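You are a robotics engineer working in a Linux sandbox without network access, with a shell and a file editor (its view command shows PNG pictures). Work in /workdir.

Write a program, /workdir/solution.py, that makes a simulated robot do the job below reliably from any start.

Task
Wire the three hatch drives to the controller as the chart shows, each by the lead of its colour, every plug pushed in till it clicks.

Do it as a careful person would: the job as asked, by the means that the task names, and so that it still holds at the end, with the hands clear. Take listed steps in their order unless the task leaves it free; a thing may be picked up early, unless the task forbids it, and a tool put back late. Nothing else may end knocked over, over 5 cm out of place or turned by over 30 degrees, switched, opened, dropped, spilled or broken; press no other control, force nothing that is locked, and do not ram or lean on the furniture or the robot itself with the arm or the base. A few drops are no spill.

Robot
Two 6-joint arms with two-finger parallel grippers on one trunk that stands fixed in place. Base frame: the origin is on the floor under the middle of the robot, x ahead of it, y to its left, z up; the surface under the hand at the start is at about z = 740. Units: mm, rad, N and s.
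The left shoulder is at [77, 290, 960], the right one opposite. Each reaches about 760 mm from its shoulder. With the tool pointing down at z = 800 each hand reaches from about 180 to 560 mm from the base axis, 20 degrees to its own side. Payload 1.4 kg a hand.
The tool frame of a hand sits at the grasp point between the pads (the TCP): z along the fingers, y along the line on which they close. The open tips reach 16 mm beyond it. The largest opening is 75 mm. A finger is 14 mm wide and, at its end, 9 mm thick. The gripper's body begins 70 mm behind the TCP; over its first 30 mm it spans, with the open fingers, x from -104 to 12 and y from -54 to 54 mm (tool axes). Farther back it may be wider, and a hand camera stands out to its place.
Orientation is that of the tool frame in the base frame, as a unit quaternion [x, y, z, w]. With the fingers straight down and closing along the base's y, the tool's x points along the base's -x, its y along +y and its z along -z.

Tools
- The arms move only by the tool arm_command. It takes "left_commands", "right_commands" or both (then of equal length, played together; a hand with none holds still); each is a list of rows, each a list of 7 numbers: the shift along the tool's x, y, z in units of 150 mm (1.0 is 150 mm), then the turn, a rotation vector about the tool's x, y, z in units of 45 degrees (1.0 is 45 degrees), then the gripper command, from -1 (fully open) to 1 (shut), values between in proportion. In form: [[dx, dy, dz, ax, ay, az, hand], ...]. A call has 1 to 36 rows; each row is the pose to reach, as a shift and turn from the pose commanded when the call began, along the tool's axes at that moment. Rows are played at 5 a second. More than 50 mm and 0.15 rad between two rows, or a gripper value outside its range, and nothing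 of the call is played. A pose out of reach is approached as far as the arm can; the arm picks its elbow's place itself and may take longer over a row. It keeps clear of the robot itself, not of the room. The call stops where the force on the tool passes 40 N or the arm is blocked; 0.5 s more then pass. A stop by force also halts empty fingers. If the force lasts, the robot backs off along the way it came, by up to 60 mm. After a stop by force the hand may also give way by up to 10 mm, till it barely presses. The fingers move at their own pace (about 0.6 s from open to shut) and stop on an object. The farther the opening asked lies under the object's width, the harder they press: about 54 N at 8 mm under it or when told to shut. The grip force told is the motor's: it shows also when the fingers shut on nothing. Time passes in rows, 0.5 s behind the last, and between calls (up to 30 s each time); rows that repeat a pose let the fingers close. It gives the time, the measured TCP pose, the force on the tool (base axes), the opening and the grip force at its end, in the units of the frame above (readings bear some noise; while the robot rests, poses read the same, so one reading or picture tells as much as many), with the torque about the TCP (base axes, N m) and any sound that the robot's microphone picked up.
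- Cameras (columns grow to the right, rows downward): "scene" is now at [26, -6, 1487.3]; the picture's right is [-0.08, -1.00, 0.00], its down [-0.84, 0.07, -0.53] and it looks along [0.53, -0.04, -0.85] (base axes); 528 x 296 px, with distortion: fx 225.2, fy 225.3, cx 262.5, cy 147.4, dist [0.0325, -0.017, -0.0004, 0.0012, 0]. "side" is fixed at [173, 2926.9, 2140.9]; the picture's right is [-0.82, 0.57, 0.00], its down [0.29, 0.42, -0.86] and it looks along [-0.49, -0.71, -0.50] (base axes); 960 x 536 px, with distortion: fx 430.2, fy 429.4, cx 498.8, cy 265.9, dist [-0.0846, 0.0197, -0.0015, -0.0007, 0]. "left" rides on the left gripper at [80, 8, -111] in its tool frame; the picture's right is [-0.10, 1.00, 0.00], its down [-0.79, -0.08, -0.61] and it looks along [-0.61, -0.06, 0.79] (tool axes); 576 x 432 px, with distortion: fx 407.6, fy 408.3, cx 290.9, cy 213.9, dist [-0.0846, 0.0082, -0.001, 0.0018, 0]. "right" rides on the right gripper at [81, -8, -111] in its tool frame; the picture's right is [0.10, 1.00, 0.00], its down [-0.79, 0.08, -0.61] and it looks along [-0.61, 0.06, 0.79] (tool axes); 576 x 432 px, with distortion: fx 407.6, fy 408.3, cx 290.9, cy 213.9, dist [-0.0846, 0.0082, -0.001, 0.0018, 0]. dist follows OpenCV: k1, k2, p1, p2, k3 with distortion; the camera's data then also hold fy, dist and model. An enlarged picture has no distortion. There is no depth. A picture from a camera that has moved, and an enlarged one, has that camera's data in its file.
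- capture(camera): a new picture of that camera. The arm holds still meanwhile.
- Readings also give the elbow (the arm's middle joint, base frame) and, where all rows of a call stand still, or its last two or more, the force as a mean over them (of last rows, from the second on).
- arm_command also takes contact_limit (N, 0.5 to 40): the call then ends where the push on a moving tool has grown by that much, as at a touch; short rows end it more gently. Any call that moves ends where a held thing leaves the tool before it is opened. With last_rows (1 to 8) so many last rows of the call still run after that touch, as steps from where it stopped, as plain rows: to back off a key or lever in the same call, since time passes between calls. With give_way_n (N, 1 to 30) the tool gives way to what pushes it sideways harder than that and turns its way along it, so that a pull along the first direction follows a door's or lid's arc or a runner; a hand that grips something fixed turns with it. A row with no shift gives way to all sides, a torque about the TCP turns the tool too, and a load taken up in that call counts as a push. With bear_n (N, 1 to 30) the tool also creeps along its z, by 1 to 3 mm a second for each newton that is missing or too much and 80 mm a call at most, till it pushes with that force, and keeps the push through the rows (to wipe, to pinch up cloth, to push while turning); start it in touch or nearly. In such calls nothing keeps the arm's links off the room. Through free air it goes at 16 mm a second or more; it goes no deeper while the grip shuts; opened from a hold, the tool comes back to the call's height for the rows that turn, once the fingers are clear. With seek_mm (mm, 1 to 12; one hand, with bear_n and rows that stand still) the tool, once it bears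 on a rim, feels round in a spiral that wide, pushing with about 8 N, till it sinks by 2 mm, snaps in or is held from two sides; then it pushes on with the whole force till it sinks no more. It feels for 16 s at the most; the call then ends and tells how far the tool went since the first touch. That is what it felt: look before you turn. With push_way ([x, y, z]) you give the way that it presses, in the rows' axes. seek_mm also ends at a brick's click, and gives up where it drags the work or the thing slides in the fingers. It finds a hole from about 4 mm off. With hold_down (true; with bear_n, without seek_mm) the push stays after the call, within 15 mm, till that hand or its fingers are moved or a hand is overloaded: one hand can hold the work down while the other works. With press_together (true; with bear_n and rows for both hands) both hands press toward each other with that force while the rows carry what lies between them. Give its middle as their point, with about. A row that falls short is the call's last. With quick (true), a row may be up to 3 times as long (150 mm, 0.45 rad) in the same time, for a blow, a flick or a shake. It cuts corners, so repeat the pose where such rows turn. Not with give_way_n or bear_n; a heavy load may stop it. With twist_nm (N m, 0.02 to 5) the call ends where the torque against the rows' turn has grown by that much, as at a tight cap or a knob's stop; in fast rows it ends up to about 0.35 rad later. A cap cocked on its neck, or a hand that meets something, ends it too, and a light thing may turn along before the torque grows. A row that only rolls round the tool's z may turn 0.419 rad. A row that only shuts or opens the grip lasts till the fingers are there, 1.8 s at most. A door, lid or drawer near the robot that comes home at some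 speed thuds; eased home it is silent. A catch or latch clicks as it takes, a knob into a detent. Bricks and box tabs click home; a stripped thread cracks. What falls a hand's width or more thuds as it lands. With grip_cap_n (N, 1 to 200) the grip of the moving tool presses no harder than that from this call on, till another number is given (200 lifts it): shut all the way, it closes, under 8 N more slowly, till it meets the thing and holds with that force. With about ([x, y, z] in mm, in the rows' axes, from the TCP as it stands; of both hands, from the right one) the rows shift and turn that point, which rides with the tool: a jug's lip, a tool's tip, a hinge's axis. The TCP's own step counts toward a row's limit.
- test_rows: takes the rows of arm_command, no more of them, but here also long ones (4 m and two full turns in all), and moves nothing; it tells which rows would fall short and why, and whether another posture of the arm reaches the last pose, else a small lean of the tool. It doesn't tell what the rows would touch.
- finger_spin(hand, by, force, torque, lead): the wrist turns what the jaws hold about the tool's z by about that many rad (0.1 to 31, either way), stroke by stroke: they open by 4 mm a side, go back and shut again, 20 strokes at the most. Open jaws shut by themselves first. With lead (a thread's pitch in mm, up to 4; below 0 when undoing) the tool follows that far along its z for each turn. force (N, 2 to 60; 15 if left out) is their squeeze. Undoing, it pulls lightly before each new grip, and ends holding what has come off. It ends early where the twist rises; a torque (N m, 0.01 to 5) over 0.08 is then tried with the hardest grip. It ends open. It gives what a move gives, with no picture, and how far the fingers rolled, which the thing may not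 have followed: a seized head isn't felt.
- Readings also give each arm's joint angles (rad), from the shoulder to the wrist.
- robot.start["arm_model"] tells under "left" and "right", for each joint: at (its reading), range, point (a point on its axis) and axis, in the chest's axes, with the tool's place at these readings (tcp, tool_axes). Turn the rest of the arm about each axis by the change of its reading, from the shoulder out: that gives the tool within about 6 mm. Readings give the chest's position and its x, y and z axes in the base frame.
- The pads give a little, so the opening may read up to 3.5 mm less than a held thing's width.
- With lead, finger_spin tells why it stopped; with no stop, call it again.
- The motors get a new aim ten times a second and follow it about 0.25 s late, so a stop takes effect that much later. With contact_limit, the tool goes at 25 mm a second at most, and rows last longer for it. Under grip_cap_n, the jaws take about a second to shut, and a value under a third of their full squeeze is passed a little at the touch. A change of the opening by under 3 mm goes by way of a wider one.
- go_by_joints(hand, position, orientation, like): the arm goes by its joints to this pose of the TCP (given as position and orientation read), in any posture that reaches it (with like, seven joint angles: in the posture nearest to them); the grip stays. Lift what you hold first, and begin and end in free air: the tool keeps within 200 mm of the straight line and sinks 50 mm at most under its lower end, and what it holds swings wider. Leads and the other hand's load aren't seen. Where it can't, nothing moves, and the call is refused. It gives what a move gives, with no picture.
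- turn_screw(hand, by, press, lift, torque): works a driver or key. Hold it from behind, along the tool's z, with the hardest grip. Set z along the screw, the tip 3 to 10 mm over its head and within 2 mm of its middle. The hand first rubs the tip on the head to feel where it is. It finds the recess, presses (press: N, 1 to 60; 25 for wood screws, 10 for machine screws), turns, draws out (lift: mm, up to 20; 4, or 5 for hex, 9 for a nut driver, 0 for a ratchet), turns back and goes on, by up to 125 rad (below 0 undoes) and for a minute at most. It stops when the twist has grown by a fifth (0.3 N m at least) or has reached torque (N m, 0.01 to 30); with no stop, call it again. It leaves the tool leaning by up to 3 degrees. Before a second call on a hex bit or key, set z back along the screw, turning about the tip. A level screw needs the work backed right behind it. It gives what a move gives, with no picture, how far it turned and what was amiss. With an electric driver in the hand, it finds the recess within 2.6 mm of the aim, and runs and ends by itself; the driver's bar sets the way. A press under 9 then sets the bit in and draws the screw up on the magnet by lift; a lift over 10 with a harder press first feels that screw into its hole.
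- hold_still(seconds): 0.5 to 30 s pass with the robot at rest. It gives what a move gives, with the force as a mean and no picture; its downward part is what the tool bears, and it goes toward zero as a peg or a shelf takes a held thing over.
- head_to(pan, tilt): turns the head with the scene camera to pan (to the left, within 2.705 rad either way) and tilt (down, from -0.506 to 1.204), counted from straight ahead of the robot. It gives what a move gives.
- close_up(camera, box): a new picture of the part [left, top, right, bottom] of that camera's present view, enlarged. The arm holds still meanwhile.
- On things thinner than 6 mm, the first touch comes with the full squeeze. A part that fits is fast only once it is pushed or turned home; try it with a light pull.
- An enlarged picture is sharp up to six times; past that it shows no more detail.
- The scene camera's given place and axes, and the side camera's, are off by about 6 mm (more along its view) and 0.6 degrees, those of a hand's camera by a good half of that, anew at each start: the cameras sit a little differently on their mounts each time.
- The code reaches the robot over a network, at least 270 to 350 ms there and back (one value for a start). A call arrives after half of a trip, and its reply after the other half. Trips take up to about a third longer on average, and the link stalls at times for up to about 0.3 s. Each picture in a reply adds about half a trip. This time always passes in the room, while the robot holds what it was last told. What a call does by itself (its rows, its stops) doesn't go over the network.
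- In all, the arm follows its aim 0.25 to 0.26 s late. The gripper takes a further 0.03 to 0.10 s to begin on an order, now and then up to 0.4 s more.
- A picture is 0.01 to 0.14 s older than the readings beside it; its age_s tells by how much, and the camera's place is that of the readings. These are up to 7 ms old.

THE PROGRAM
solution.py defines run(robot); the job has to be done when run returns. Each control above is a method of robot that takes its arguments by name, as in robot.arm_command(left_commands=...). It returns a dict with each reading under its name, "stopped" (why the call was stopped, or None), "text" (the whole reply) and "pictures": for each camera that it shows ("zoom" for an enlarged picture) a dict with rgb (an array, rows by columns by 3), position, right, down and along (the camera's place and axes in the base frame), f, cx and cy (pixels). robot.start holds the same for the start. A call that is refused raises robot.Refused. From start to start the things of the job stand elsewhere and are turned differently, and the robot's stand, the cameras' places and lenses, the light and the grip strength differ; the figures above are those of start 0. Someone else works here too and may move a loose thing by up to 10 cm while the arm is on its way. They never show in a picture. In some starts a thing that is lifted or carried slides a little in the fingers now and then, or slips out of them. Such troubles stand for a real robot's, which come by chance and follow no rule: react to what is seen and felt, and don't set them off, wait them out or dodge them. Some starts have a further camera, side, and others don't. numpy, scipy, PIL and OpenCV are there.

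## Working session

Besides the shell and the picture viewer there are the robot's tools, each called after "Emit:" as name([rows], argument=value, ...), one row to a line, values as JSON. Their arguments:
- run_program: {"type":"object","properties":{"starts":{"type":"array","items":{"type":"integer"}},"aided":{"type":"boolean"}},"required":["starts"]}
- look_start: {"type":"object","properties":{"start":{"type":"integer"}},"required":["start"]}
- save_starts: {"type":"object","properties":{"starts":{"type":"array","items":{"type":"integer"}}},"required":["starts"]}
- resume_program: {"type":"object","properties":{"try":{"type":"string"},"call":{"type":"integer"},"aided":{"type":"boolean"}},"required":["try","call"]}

Start 0 reads:
time_s: 0.0
left_position: [305.9, 138.6, 990.0]
left_orientation: [0.0, 1.0, 0.001, 0.005]
left_force: [-0.3, 0.0, -0.4]
left_ft_torque: [-0.01, 0.01, -0.02]
left_grip_width: 74.8
left_gripper_force: 0.0
left_joint angles: [0.511, 0.222, 0.0, 1.538, 1.375, 1.576, 0.511]
left_elbow: [127.1, 263.1, 1220.3]
right_position: [293.2, -158.4, 1028.2]
right_orientation: [-0.001, 1.0, 0.003, -0.001]
right_force: [-0.1, 0.1, 1.0]
right_ft_torque: [0.02, -0.01, 0.01]
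right_grip_width: 74.9
right_gripper_force: 0.0
right_joint angles: [0.469, 0.164, 0.0, 1.454, 1.52, 1.564, 0.468]
right_elbow: [118.7, -271.3, 1223.0]
chest position: [-0.1, -0.0, 960.2]
chest axes: [[1.0, 0.0, 0.0], [0.0, 1.0, 0.0], [0.0, 0.0, 1.0]]
head pan, tilt: [-0.084, 1.007]
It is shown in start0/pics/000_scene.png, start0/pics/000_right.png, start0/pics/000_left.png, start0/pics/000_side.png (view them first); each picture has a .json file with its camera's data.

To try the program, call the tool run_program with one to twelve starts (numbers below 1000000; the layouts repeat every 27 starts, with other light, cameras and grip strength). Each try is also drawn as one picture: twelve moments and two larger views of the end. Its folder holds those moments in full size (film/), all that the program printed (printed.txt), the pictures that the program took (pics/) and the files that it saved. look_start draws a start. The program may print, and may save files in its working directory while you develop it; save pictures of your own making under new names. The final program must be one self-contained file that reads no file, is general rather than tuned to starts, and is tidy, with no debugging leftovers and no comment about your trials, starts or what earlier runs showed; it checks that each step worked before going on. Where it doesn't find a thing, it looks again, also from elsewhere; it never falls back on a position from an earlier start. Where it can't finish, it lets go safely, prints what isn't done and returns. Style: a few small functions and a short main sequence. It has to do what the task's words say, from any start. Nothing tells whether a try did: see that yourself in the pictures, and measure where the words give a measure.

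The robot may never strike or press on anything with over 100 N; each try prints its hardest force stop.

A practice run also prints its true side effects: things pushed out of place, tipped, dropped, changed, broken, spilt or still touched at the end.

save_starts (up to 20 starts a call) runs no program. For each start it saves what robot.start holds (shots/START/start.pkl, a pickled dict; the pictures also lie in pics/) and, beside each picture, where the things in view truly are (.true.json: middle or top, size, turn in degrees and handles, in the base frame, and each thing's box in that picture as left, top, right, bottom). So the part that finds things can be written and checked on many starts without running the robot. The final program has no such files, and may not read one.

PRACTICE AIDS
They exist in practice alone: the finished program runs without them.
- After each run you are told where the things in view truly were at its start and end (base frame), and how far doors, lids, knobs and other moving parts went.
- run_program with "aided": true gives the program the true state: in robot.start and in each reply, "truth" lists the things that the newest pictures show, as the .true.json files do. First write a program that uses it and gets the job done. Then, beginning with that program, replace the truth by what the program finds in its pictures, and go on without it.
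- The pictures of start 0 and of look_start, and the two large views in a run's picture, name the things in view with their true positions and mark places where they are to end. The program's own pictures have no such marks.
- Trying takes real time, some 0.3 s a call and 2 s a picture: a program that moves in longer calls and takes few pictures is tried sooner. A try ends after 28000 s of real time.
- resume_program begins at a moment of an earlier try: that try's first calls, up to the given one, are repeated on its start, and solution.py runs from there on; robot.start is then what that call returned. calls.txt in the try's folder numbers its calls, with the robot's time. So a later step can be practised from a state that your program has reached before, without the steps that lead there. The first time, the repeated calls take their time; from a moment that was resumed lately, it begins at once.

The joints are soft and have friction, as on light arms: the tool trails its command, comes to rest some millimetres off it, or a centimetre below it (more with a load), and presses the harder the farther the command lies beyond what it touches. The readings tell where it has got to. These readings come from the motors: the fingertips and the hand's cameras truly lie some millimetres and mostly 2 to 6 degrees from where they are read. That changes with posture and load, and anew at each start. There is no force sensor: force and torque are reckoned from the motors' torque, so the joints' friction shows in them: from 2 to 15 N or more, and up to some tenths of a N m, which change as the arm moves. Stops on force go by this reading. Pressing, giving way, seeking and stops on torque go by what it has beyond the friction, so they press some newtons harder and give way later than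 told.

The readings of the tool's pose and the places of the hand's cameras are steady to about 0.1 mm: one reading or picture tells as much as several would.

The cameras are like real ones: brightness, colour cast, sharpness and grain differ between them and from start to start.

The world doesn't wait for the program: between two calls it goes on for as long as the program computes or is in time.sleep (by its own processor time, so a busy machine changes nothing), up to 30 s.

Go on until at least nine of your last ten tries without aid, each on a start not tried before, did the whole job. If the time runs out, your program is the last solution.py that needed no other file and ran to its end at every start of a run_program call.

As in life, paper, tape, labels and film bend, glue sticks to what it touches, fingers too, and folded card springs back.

```bash
cd /workdir; ls -laR . | head -50; for f in start0/pics/*.json; do echo $f; cat $f; echo; done; nproc; free -g; python3 -c "import cv2, numpy, scipy; print(cv2.__version__, numpy.__version__, scipy.__version__)"
```

```text
.:
total 16
drwxr-xr-x  4 agent agent 4096 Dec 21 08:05 .
drwxr-xr-x 22 root  root  4096 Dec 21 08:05 ..
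drwxr-xr-x  2 agent agent 4096 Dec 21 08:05 pics
drwxr-xr-x  3 agent agent 4096 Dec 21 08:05 start0

./pics:
total 8
drwxr-xr-x 2 agent agent 4096 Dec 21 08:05 .
drwxr-xr-x 4 agent agent 4096 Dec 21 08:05 ..

./start0:
total 12
drwxr-xr-x 3 agent agent 4096 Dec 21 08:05 .
drwxr-xr-x 4 agent agent 4096 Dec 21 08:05 ..
drwxr-xr-x 2 agent agent 4096 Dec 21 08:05 pics

./start0/pics:
total 1428
drwxr-xr-x 2 agent agent   4096 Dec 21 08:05 .
drwxr-xr-x 3 agent agent   4096 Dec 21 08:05 ..
-rw-r--r-- 1 agent agent    274 Jan  1  1970 000_left.json
-rw-r--r-- 1 agent agent 272935 Jan  1  1970 000_left.png
-rw-r--r-- 1 agent agent    274 Jan  1  1970 000_right.json
-rw-r--r-- 1 agent agent 290684 Jan  1  1970 000_right.png
-rw-r--r-- 1 agent agent    273 Jan  1  1970 000_scene.json
-rw-r--r-- 1 agent agent 210166 Jan  1  1970 000_scene.png
-rw-r--r-- 1 agent agent    276 Jan  1  1970 000_side.json
-rw-r--r-- 1 agent agent 657936 Jan  1  1970 000_side.png
start0/pics/000_left.json
{"position": [224.1, 146.1, 1100.5], "right": [0.0988, 0.9951, 0.0019], "down": [0.781, -0.0787, 0.6197], "along": [0.6167, -0.0597, -0.7849], "f": 407.6, "cx": 290.9, "cy": 213.9, "fy": 408.3, "dist": [-0.0846, 0.0082, -0.001, 0.0018, 0], "model": "radial", "age_s": 0.035}
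start0/pics/000_right.json
{"position": [213.2, -167.1, 1138.8], "right": [-0.0986, 0.9951, 0.007], "down": [0.7879, 0.0737, 0.6114], "along": [0.6079, 0.0657, -0.7913], "f": 407.6, "cx": 290.9, "cy": 213.9, "fy": 408.3, "dist": [-0.0846, 0.0082, -0.001, 0.0018, 0], "model": "radial", "age_s": 0.023}
start0/pics/000_scene.json
{"position": [26.0, -6.0, 1487.3], "right": [-0.0837, -0.9965, 0.0], "down": [-0.8427, 0.0708, -0.5338], "along": [0.5319, -0.0447, -0.8456], "f": 225.2, "cx": 262.5, "cy": 147.4, "fy": 225.3, "dist": [0.0325, -0.017, -0.0004, 0.0012, 0], "model": "radial", "age_s": 0.026}
start0/pics/000_side.json
{"position": [173.0, 2926.9, 2140.9], "right": [-0.8248, 0.5654, 0.0], "down": [0.2854, 0.4163, -0.8633], "along": [-0.4881, -0.712, -0.5048], "f": 430.2, "cx": 498.8, "cy": 265.9, "fy": 429.4, "dist": [-0.0846, 0.0197, -0.0015, -0.0007, 0], "model": "radial", "age_s": 0.085}
2
               total        used        free      shared  buff/cache   available
Mem:               3           0           3           0           0           3
Swap:              0           0           0
4.12.0 2.3.5 1.16.1
```

View /workdir/start0/pics/000_scene.png

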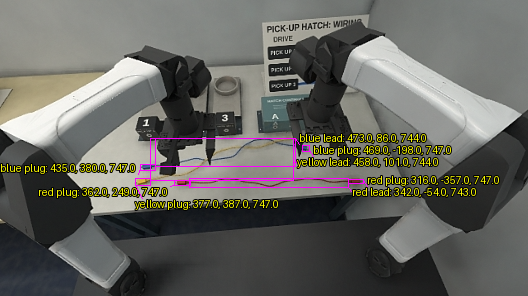

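View /workdir/start0/pics/000_right.png

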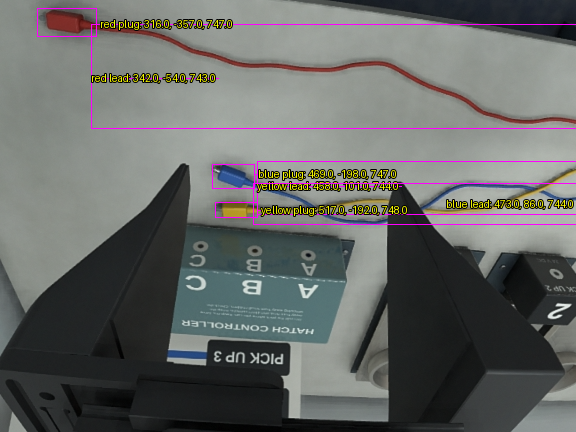

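View /workdir/start0/pics/000_left.png

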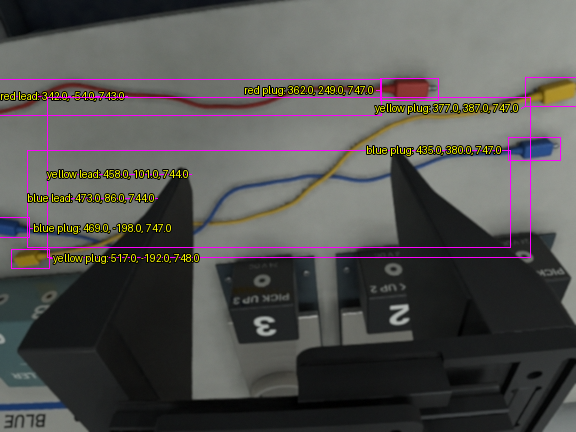

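View /workdir/start0/pics/000_side.png

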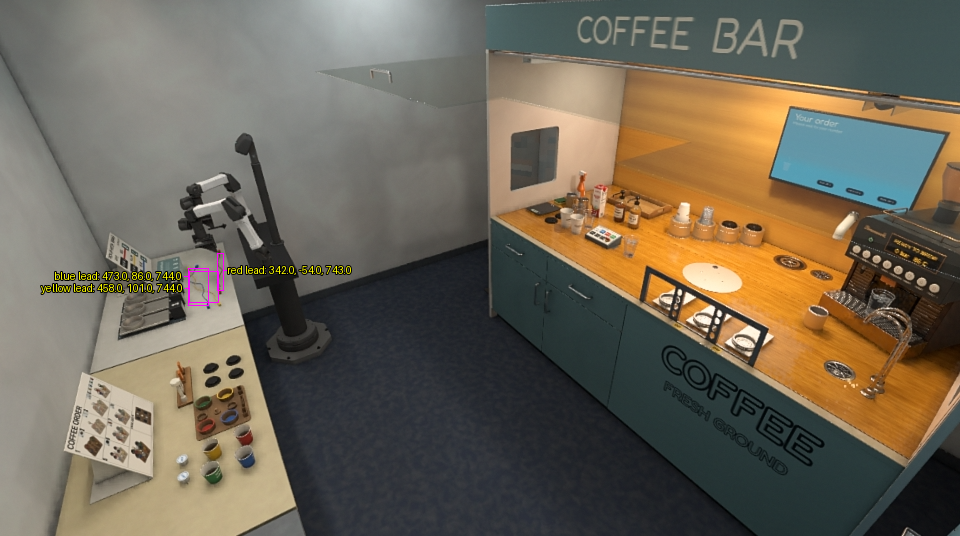

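Emit:
save_starts(starts=[0,1,2,3,4,5,6,7,8,9,10,11,12,13,14,15,16,17,18,19])

```text
shots/0: start.pkl, pics/000_scene.true.json, pics/000_right.true.json, pics/000_left.true.json, pics/000_side.true.json
shots/1: start.pkl, pics/000_scene.true.json, pics/000_right.true.json, pics/000_left.true.json, pics/000_side.true.json
shots/2: start.pkl, pics/000_scene.true.json, pics/000_right.true.json, pics/000_left.true.json, pics/000_side.true.json
shots/3: start.pkl, pics/000_scene.true.json, pics/000_right.true.json, pics/000_left.true.json, pics/000_side.true.json
shots/4: start.pkl, pics/000_scene.true.json, pics/000_right.true.json, pics/000_left.true.json, pics/000_side.true.json
shots/5: start.pkl, pics/000_scene.true.json, pics/000_right.true.json, pics/000_left.true.json, pics/000_side.true.json
shots/6: start.pkl, pics/000_scene.true.json, pics/000_right.true.json, pics/000_left.true.json, pics/000_side.true.json
shots/7: start.pkl, pics/000_scene.true.json, pics/000_right.true.json, pics/000_left.true.json, pics/000_side.true.json
shots/8: start.pkl, pics/000_scene.true.json, pics/000_right.true.json, pics/000_left.true.json, pics/000_side.true.json
shots/9: start.pkl, pics/000_scene.true.json, pics/000_right.true.json, pics/000_left.true.json, pics/000_side.true.json
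shots/10: start.pkl, pics/000_scene.true.json, pics/000_right.true.json, pics/000_left.true.json, pics/000_side.true.json
shots/11: start.pkl, pics/000_scene.true.json, pics/000_right.true.json, pics/000_left.true.json, pics/000_side.true.json
shots/12: start.pkl, pics/000_scene.true.json, pics/000_right.true.json, pics/000_left.true.json, pics/000_side.true.json
shots/13: start.pkl, pics/000_scene.true.json, pics/000_right.true.json, pics/000_left.true.json, pics/000_side.true.json
shots/14: start.pkl, pics/000_scene.true.json, pics/000_right.true.json, pics/000_left.true.json, pics/000_side.true.json
shots/15: start.pkl, pics/000_scene.true.json, pics/000_right.true.json, pics/000_left.true.json, pics/000_side.true.json
shots/16: start.pkl, pics/000_scene.true.json, pics/000_right.true.json, pics/000_left.true.json, pics/000_side.true.json
shots/17: start.pkl, pics/000_scene.true.json, pics/000_right.true.json, pics/000_left.true.json, pics/000_side.true.json
shots/18: start.pkl, pics/000_scene.true.json, pics/000_right.true.json, pics/000_left.true.json, pics/000_side.true.json
shots/19: start.pkl, pics/000_scene.true.json, pics/000_right.true.json, pics/000_left.true.json, pics/000_side.true.json
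```

Emit:
look_start(start=1)

```text
time_s: 0.0
left_position: [308.9, 376.4, 988.5]
left_orientation: [-0.002, 1.0, 0.004, -0.004]
left_force: [0.4, 0.5, -0.4]
left_ft_torque: [0.0, 0.02, -0.03]
left_grip_width: 75.0
left_gripper_force: 0.1
left_joint angles: [-0.251, 0.12, 0.0, 1.665, 1.361, 1.58, -0.248]
left_elbow: [108.3, 309.9, 1221.2]
right_position: [309.8, -337.4, 1022.6]
right_orientation: [-0.005, 1.0, 0.004, 0.002]
right_force: [-0.2, -0.4, 0.1]
right_ft_torque: [0.0, 0.01, 0.01]
right_grip_width: 74.9
right_gripper_force: 0.1
right_joint angles: [-0.129, 0.099, 0.0, 1.55, 1.489, 1.562, -0.14]
right_elbow: [107.4, -305.6, 1222.9]
chest position: [-0.1, 0.0, 960.1]
chest axes: [[1.0, 0.0, 0.0], [0.0, 1.0, 0.0], [0.0, 0.0, 1.0]]
pictures: runs/002_start1/pics/000_scene.png, runs/002_start1/pics/000_right.png, runs/002_start1/pics/000_left.png, runs/002_start1/pics/000_side.png
```

Emit:
save_starts(starts=[20,21,22,23,24,25,26])

```text
shots/20: start.pkl, pics/000_scene.true.json, pics/000_right.true.json, pics/000_left.true.json, pics/000_side.true.json
shots/21: start.pkl, pics/000_scene.true.json, pics/000_right.true.json, pics/000_left.true.json, pics/000_side.true.json
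shots/22: start.pkl, pics/000_scene.true.json, pics/000_right.true.json, pics/000_left.true.json, pics/000_side.true.json
shots/23: start.pkl, pics/000_scene.true.json, pics/000_right.true.json, pics/000_left.true.json, pics/000_side.true.json
shots/24: start.pkl, pics/000_scene.true.json, pics/000_right.true.json, pics/000_left.true.json, pics/000_side.true.json
shots/25: start.pkl, pics/000_scene.true.json, pics/000_right.true.json, pics/000_left.true.json, pics/000_side.true.json
shots/26: start.pkl, pics/000_scene.true.json, pics/000_right.true.json, pics/000_left.true.json, pics/000_side.true.json
```

```bash
cd /workdir; ls shots/0 shots/0/pics; cat shots/0/pics/000_scene.true.json; echo; cat shots/0/pics/000_right.true.json; python3 -c "
import pickle
s=pickle.load(open('shots/0/start.pkl','rb'))
for k,v in s.items():
    if k=='pictures':
        for c,p in v.items(): print(c,{a:(b if a!='rgb' else b.shape) for a,b in p.items()})
    else: print(k,repr(v))
"
```

```text
shots/0:
pics
start.pkl

shots/0/pics:
000_left.json
000_left.png
000_left.true.json
000_right.json
000_right.png
000_right.true.json
000_scene.json
000_scene.png
000_scene.true.json
000_side.json
000_side.png
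000_side.true.json
{"time_s": 0.0, "things": [{"name": "red lead", "centre": [342.0, -54.0, 743.0], "corners": [[318.0, -333.0, 747.0], [318.0, -333.0, 747.0], [360.0, 225.0, 747.0], [360.0, 225.0, 747.0]], "top_z": 748.0, "box": [189, 178, 348, 187]}, {"name": "red plug", "centre": [362.0, 249.0, 747.0], "size": [15.0, 15.0, 52.0], "yaw": 169.0, "tilt": 90, "foot_top_z": [740.0, 755.0], "box": [174, 180, 190, 185]}, {"name": "red plug", "centre": [316.0, -357.0, 747.0], "size": [15.0, 15.0, 52.0], "yaw": -157.0, "tilt": 90, "foot_top_z": [740.0, 755.0], "box": [348, 179, 363, 183]}, {"name": "yellow lead", "centre": [458.0, 101.0, 744.0], "corners": [[382.0, 364.0, 748.0], [515.0, -169.0, 748.0], [515.0, -169.0, 748.0], [382.0, 364.0, 748.0]], "top_z": 748.0, "box": [150, 138, 293, 180]}, {"name": "yellow plug", "centre": [377.0, 387.0, 747.0], "size": [15.0, 15.0, 52.0], "yaw": 36.0, "tilt": 90, "foot_top_z": [740.0, 755.0], "box": [135, 178, 150, 185]}, {"name": "yellow plug", "centre": [517.0, -192.0, 748.0], "size": [15.0, 15.0, 52.0], "yaw": -86.0, "tilt": 90, "foot_top_z": [740.0, 755.0]}, {"name": "blue lead", "centre": [473.0, 86.0, 744.0], "corners": [[436.0, 357.0, 747.0], [477.0, -175.0, 747.0], [477.0, -175.0, 747.0], [436.0, 357.0, 747.0]], "top_z": 748.0, "box": [155, 138, 295, 166]}, {"name": "blue plug", "centre": [435.0, 380.0, 747.0], "size": [15.0, 15.0, 52.0], "yaw": -47.0, "tilt": 90, "foot_top_z": [740.0, 755.0], "box": [140, 164, 155, 170]}, {"name": "blue plug", "centre": [469.0, -198.0, 747.0], "size": [15.0, 15.0, 52.0], "yaw": -85.0, "tilt": 90, "foot_top_z": [740.0, 755.0], "box": [302, 145, 309, 151]}]}
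{"time_s": 0.0, "things": [{"name": "red lead", "centre": [342.0, -54.0, 743.0], "corners": [[318.0, -333.0, 747.0], [318.0, -333.0, 747.0], [360.0, 225.0, 747.0], [360.0, 225.0, 747.0]], "top_z": 748.0, "box": [91, 24, 592, 128]}, {"name": "red plug", "centre": [362.0, 249.0, 747.0], "size": [15.0, 15.0, 52.0], "yaw": 169.0, "tilt": 90, "foot_top_z": [740.0, 755.0]}, {"name": "red plug", "centre": [316.0, -357.0, 747.0], "size": [15.0, 15.0, 52.0], "yaw": -157.0, "tilt": 90, "foot_top_z": [740.0, 755.0], "box": [37, 8, 96, 36]}, {"name": "yellow lead", "centre": [458.0, 101.0, 744.0], "corners": [[382.0, 364.0, 748.0], [515.0, -169.0, 748.0], [515.0, -169.0, 748.0], [382.0, 364.0, 748.0]], "top_z": 748.0, "box": [257, 161, 593, 214]}, {"name": "yellow plug", "centre": [377.0, 387.0, 747.0], "size": [15.0, 15.0, 52.0], "yaw": 36.0, "tilt": 90, "foot_top_z": [740.0, 755.0]}, {"name": "yellow plug", "centre": [517.0, -192.0, 748.0], "size": [15.0, 15.0, 52.0], "yaw": -86.0, "tilt": 90, "foot_top_z": [740.0, 755.0], "box": [215, 202, 257, 217]}, {"name": "blue lead", "centre": [473.0, 86.0, 744.0], "corners": [[436.0, 357.0, 747.0], [477.0, -175.0, 747.0], [477.0, -175.0, 747.0], [436.0, 357.0, 747.0]], "top_z": 748.0, "box": [253, 183, 593, 224]}, {"name": "blue plug", "centre": [435.0, 380.0, 747.0], "size": [15.0, 15.0, 52.0], "yaw": -47.0, "tilt": 90, "foot_top_z": [740.0, 755.0]}, {"name": "blue plug", "centre": [469.0, -198.0, 747.0], "size": [15.0, 15.0, 52.0], "yaw": -85.0, "tilt": 90, "foot_top_z": [740.0, 755.0], "box": [212, 164, 254, 188]}]}stopped None
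text 'time_s: 0.0\nleft_position: [305.9, 138.6, 990.0]\nleft_orientation: [0.0, 1.0, 0.001, 0.005]\nleft_force: [-0.3, 0.0, -0.4]\nleft_ft_torque: [-0.01, 0.01, -0.02]\nleft_grip_width: 74.8\nleft_gripper_force: 0.0\nleft_joint angles: [0.511, 0.222, 0.0, 1.538, 1.375, 1.576, 0.511]\nleft_elbow: [127.1, 263.1, 1220.3]\nright_position: [293.2, -158.4, 1028.2]\nright_orientation: [-0.001, 1.0, 0.003, -0.001]\nright_force: [-0.1, 0.1, 1.0]\nright_ft_torque: [0.02, -0.01, 0.01]\nright_grip_width: 74.9\nright_gripper_force: 0.0\nright_joint angles: [0.469, 0.164, 0.0, 1.454, 1.52, 1.564, 0.468]\nright_elbow: [118.7, -271.3, 1223.0]\nchest position: [-0.1, -0.0, 960.2]\nchest axes: [[1.0, 0.0, 0.0], [0.0, 1.0, 0.0], [0.0, 0.0, 1.0]]\nhead pan, tilt: [-0.084, 1.007]'
time_s 0.0
left_position [305.9, 138.6, 990.0]
left_orientation [0.0, 1.0, 0.001, 0.005]
left_force [-0.3, 0.0, -0.4]
left_ft_torque [-0.01, 0.01, -0.02]
left_grip_width 74.8
left_gripper_force 0.0
left_joint angles [0.511, 0.222, 0.0, 1.538, 1.375, 1.576, 0.511]
left_elbow [127.1, 263.1, 1220.3]
right_position [293.2, -158.4, 1028.2]
right_orientation [-0.001, 1.0, 0.003, -0.001]
right_force [-0.1, 0.1, 1.0]
right_ft_torque [0.02, -0.01, 0.01]
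right_grip_width 74.9
right_gripper_force 0.0
right_joint angles [0.469, 0.164, 0.0, 1.454, 1.52, 1.564, 0.468]
right_elbow [118.7, -271.3, 1223.0]
chest position [-0.1, -0.0, 960.2]
chest axes [[1.0, 0.0, 0.0], [0.0, 1.0, 0.0], [0.0, 0.0, 1.0]]
head pan, tilt [-0.084, 1.007]
scene {'position': array([  26. ,   -6. , 1487.3]), 'right': array([-0.0837, -0.9965,  0.    ]), 'down': array([-0.8427,  0.0708, -0.5338]), 'along': array([ 0.5319, -0.0447, -0.8456]), 'f': 225.2, 'cx': 262.5, 'cy': 147.4, 'fy': 225.3, 'dist': array([ 0.0325, -0.017 , -0.0004,  0.0012,  0.    ]), 'model': 'radial', 'age_s': 0.026, 'rgb': (296, 528, 3)}
right {'position': array([ 213.2, -167.1, 1138.8]), 'right': array([-0.0986,  0.9951,  0.007 ]), 'down': array([0.7879, 0.0737, 0.6114]), 'along': array([ 0.6079,  0.0657, -0.7913]), 'f': 407.6, 'cx': 290.9, 'cy': 213.9, 'fy': 408.3, 'dist': array([-0.0846,  0.0082, -0.001 ,  0.0018,  0.    ]), 'model': 'radial', 'age_s': 0.023, 'rgb': (432, 576, 3)}
left {'position': array([ 224.1,  146.1, 1100.5]), 'right': array([0.0988, 0.9951, 0.0019]), 'down': array([ 0.781 , -0.0787,  0.6197]), 'along': array([ 0.6167, -0.0597, -0.7849]), 'f': 407.6, 'cx': 290.9, 'cy': 213.9, 'fy': 408.3, 'dist': array([-0.0846,  0.0082, -0.001 ,  0.0018,  0.    ]), 'model': 'radial', 'age_s': 0.035, 'rgb': (432, 576, 3)}
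side {'position': array([ 173. , 2926.9, 2140.9]), 'right': array([-0.8248,  0.5654,  0.    ]), 'down': array([ 0.2854,  0.4163, -0.8633]), 'along': array([-0.4881, -0.712 , -0.5048]), 'f': 430.2, 'cx': 498.8, 'cy': 265.9, 'fy': 429.4, 'dist': array([-0.0846,  0.0197, -0.0015, -0.0007,  0.    ]), 'model': 'radial', 'age_s': 0.085, 'rgb': (536, 960, 3)}
arm_model {'left': {'at': [0.51138, 0.22113, 0.0, 1.53746, 1.3748, 1.57673, 0.51051], 'range': [[-2.58309, 3.01942], [-1.53589, 2.05949], [0.0, 0.0], [0.03491, 3.05433], [-1.53589, 1.53589], [0.03491, 3.10669], [-2.05949, 2.05949]], 'point': [[60.0, 300.0, -40.9], [77.4, 290.2, 0.0], [77.4, 290.2, 0.0], [127.9, 261.8, 257.6], [347.6, 138.6, 270.8], [382.6, 119.0, 197.1], [348.5, 138.3, 161.5]], 'axis': [[0.0, 0.0, -1.0], [0.4894, 0.8721, 0.0], [0.0, 0.0, 0.0], [0.4894, 0.8721, 0.0], [0.4894, 0.8721, 0.0], [0.872, -0.4894, 0.0082], [-0.01, -0.0011, 1.0]], 'slides': [False, False, False, False, False, False, False], 'tcp': [305.8, 138.5, 30.0], 'tool_axes': [[-1.0, 0.0008, -0.01], [0.0008, 1.0, 0.0011], [0.01, 0.0011, -1.0]]}, 'right': {'at': [0.46914, 0.16458, 0.0, 1.45456, 1.52018, 1.56364, 0.46757], 'range': [[-2.58309, 3.01942], [-1.53589, 2.05949], [0.0, 0.0], [0.03491, 3.05433], [-1.53589, 1.53589], [0.03491, 3.10669], [-2.05949, 2.05949]], 'point': [[60.0, -300.0, -40.9], [77.8, -290.9, 0.0], [77.8, -290.9, 0.0], [116.4, -271.4, 260.4], [337.3, -159.4, 308.5], [372.7, -141.5, 234.6], [337.4, -159.1, 199.2]], 'axis': [[0.0, 0.0, 1.0], [-0.4521, 0.892, 0.0], [0.0, 0.0, 0.0], [-0.4521, 0.892, 0.0], [-0.4521, 0.892, 0.0], [-0.892, -0.4521, -0.0023], [-0.0011, 0.0074, -1.0]], 'slides': [False, False, False, False, False, False, False], 'tcp': [293.3, -158.2, 68.3], 'tool_axes': [[-1.0, -0.0015, 0.0011], [-0.0015, 1.0, 0.0074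], [-0.0011, 0.0074, -1.0]]}}
```

```bash
cd /workdir; mkdir -p tmp; cat > tmp/mont.py <<'E'
import sys,cv2,numpy as np
def mont(files,out,cols,scale=1.0,labels=None):
    ims=[cv2.imread(f) if isinstance(f,str) else f for f in files]
    ims=[cv2.resize(i,None,fx=scale,fy=scale,interpolation=cv2.INTER_CUBIC if scale>1 else cv2.INTER_AREA) for i in ims]
    h=max(i.shape[0] for i in ims); w=max(i.shape[1] for i in ims)
    rows=(len(ims)+cols-1)//cols
    M=np.zeros((rows*h,cols*w,3),np.uint8)
    for k,i in enumerate(ims):
        i=i.copy()
        l=labels[k] if labels else (files[k].split('/')[-1] if isinstance(files[k],str) else str(k))
        cv2.putText(i,l,(3,14),0,0.45,(0,255,255),1)
        M[k//cols*h:k//cols*h+i.shape[0],k%cols*w:k%cols*w+i.shape[1]]=i
    cv2.imwrite(out,M)
if __name__=='__main__':
    mont(sys.argv[4:],sys.argv[1],int(sys.argv[2]),float(sys.argv[3]))
E
python3 -c "
import sys; sys.path.insert(0,'tmp')
from mont import mont
for k in range(3):
    r=range(9*k,9*k+9)
    mont([f'shots/{i}/pics/000_scene.png' for i in r],f'tmp/scenes{k}.png',3,1.2,[str(i) for i in r])
"
```

```text
(no output)
```

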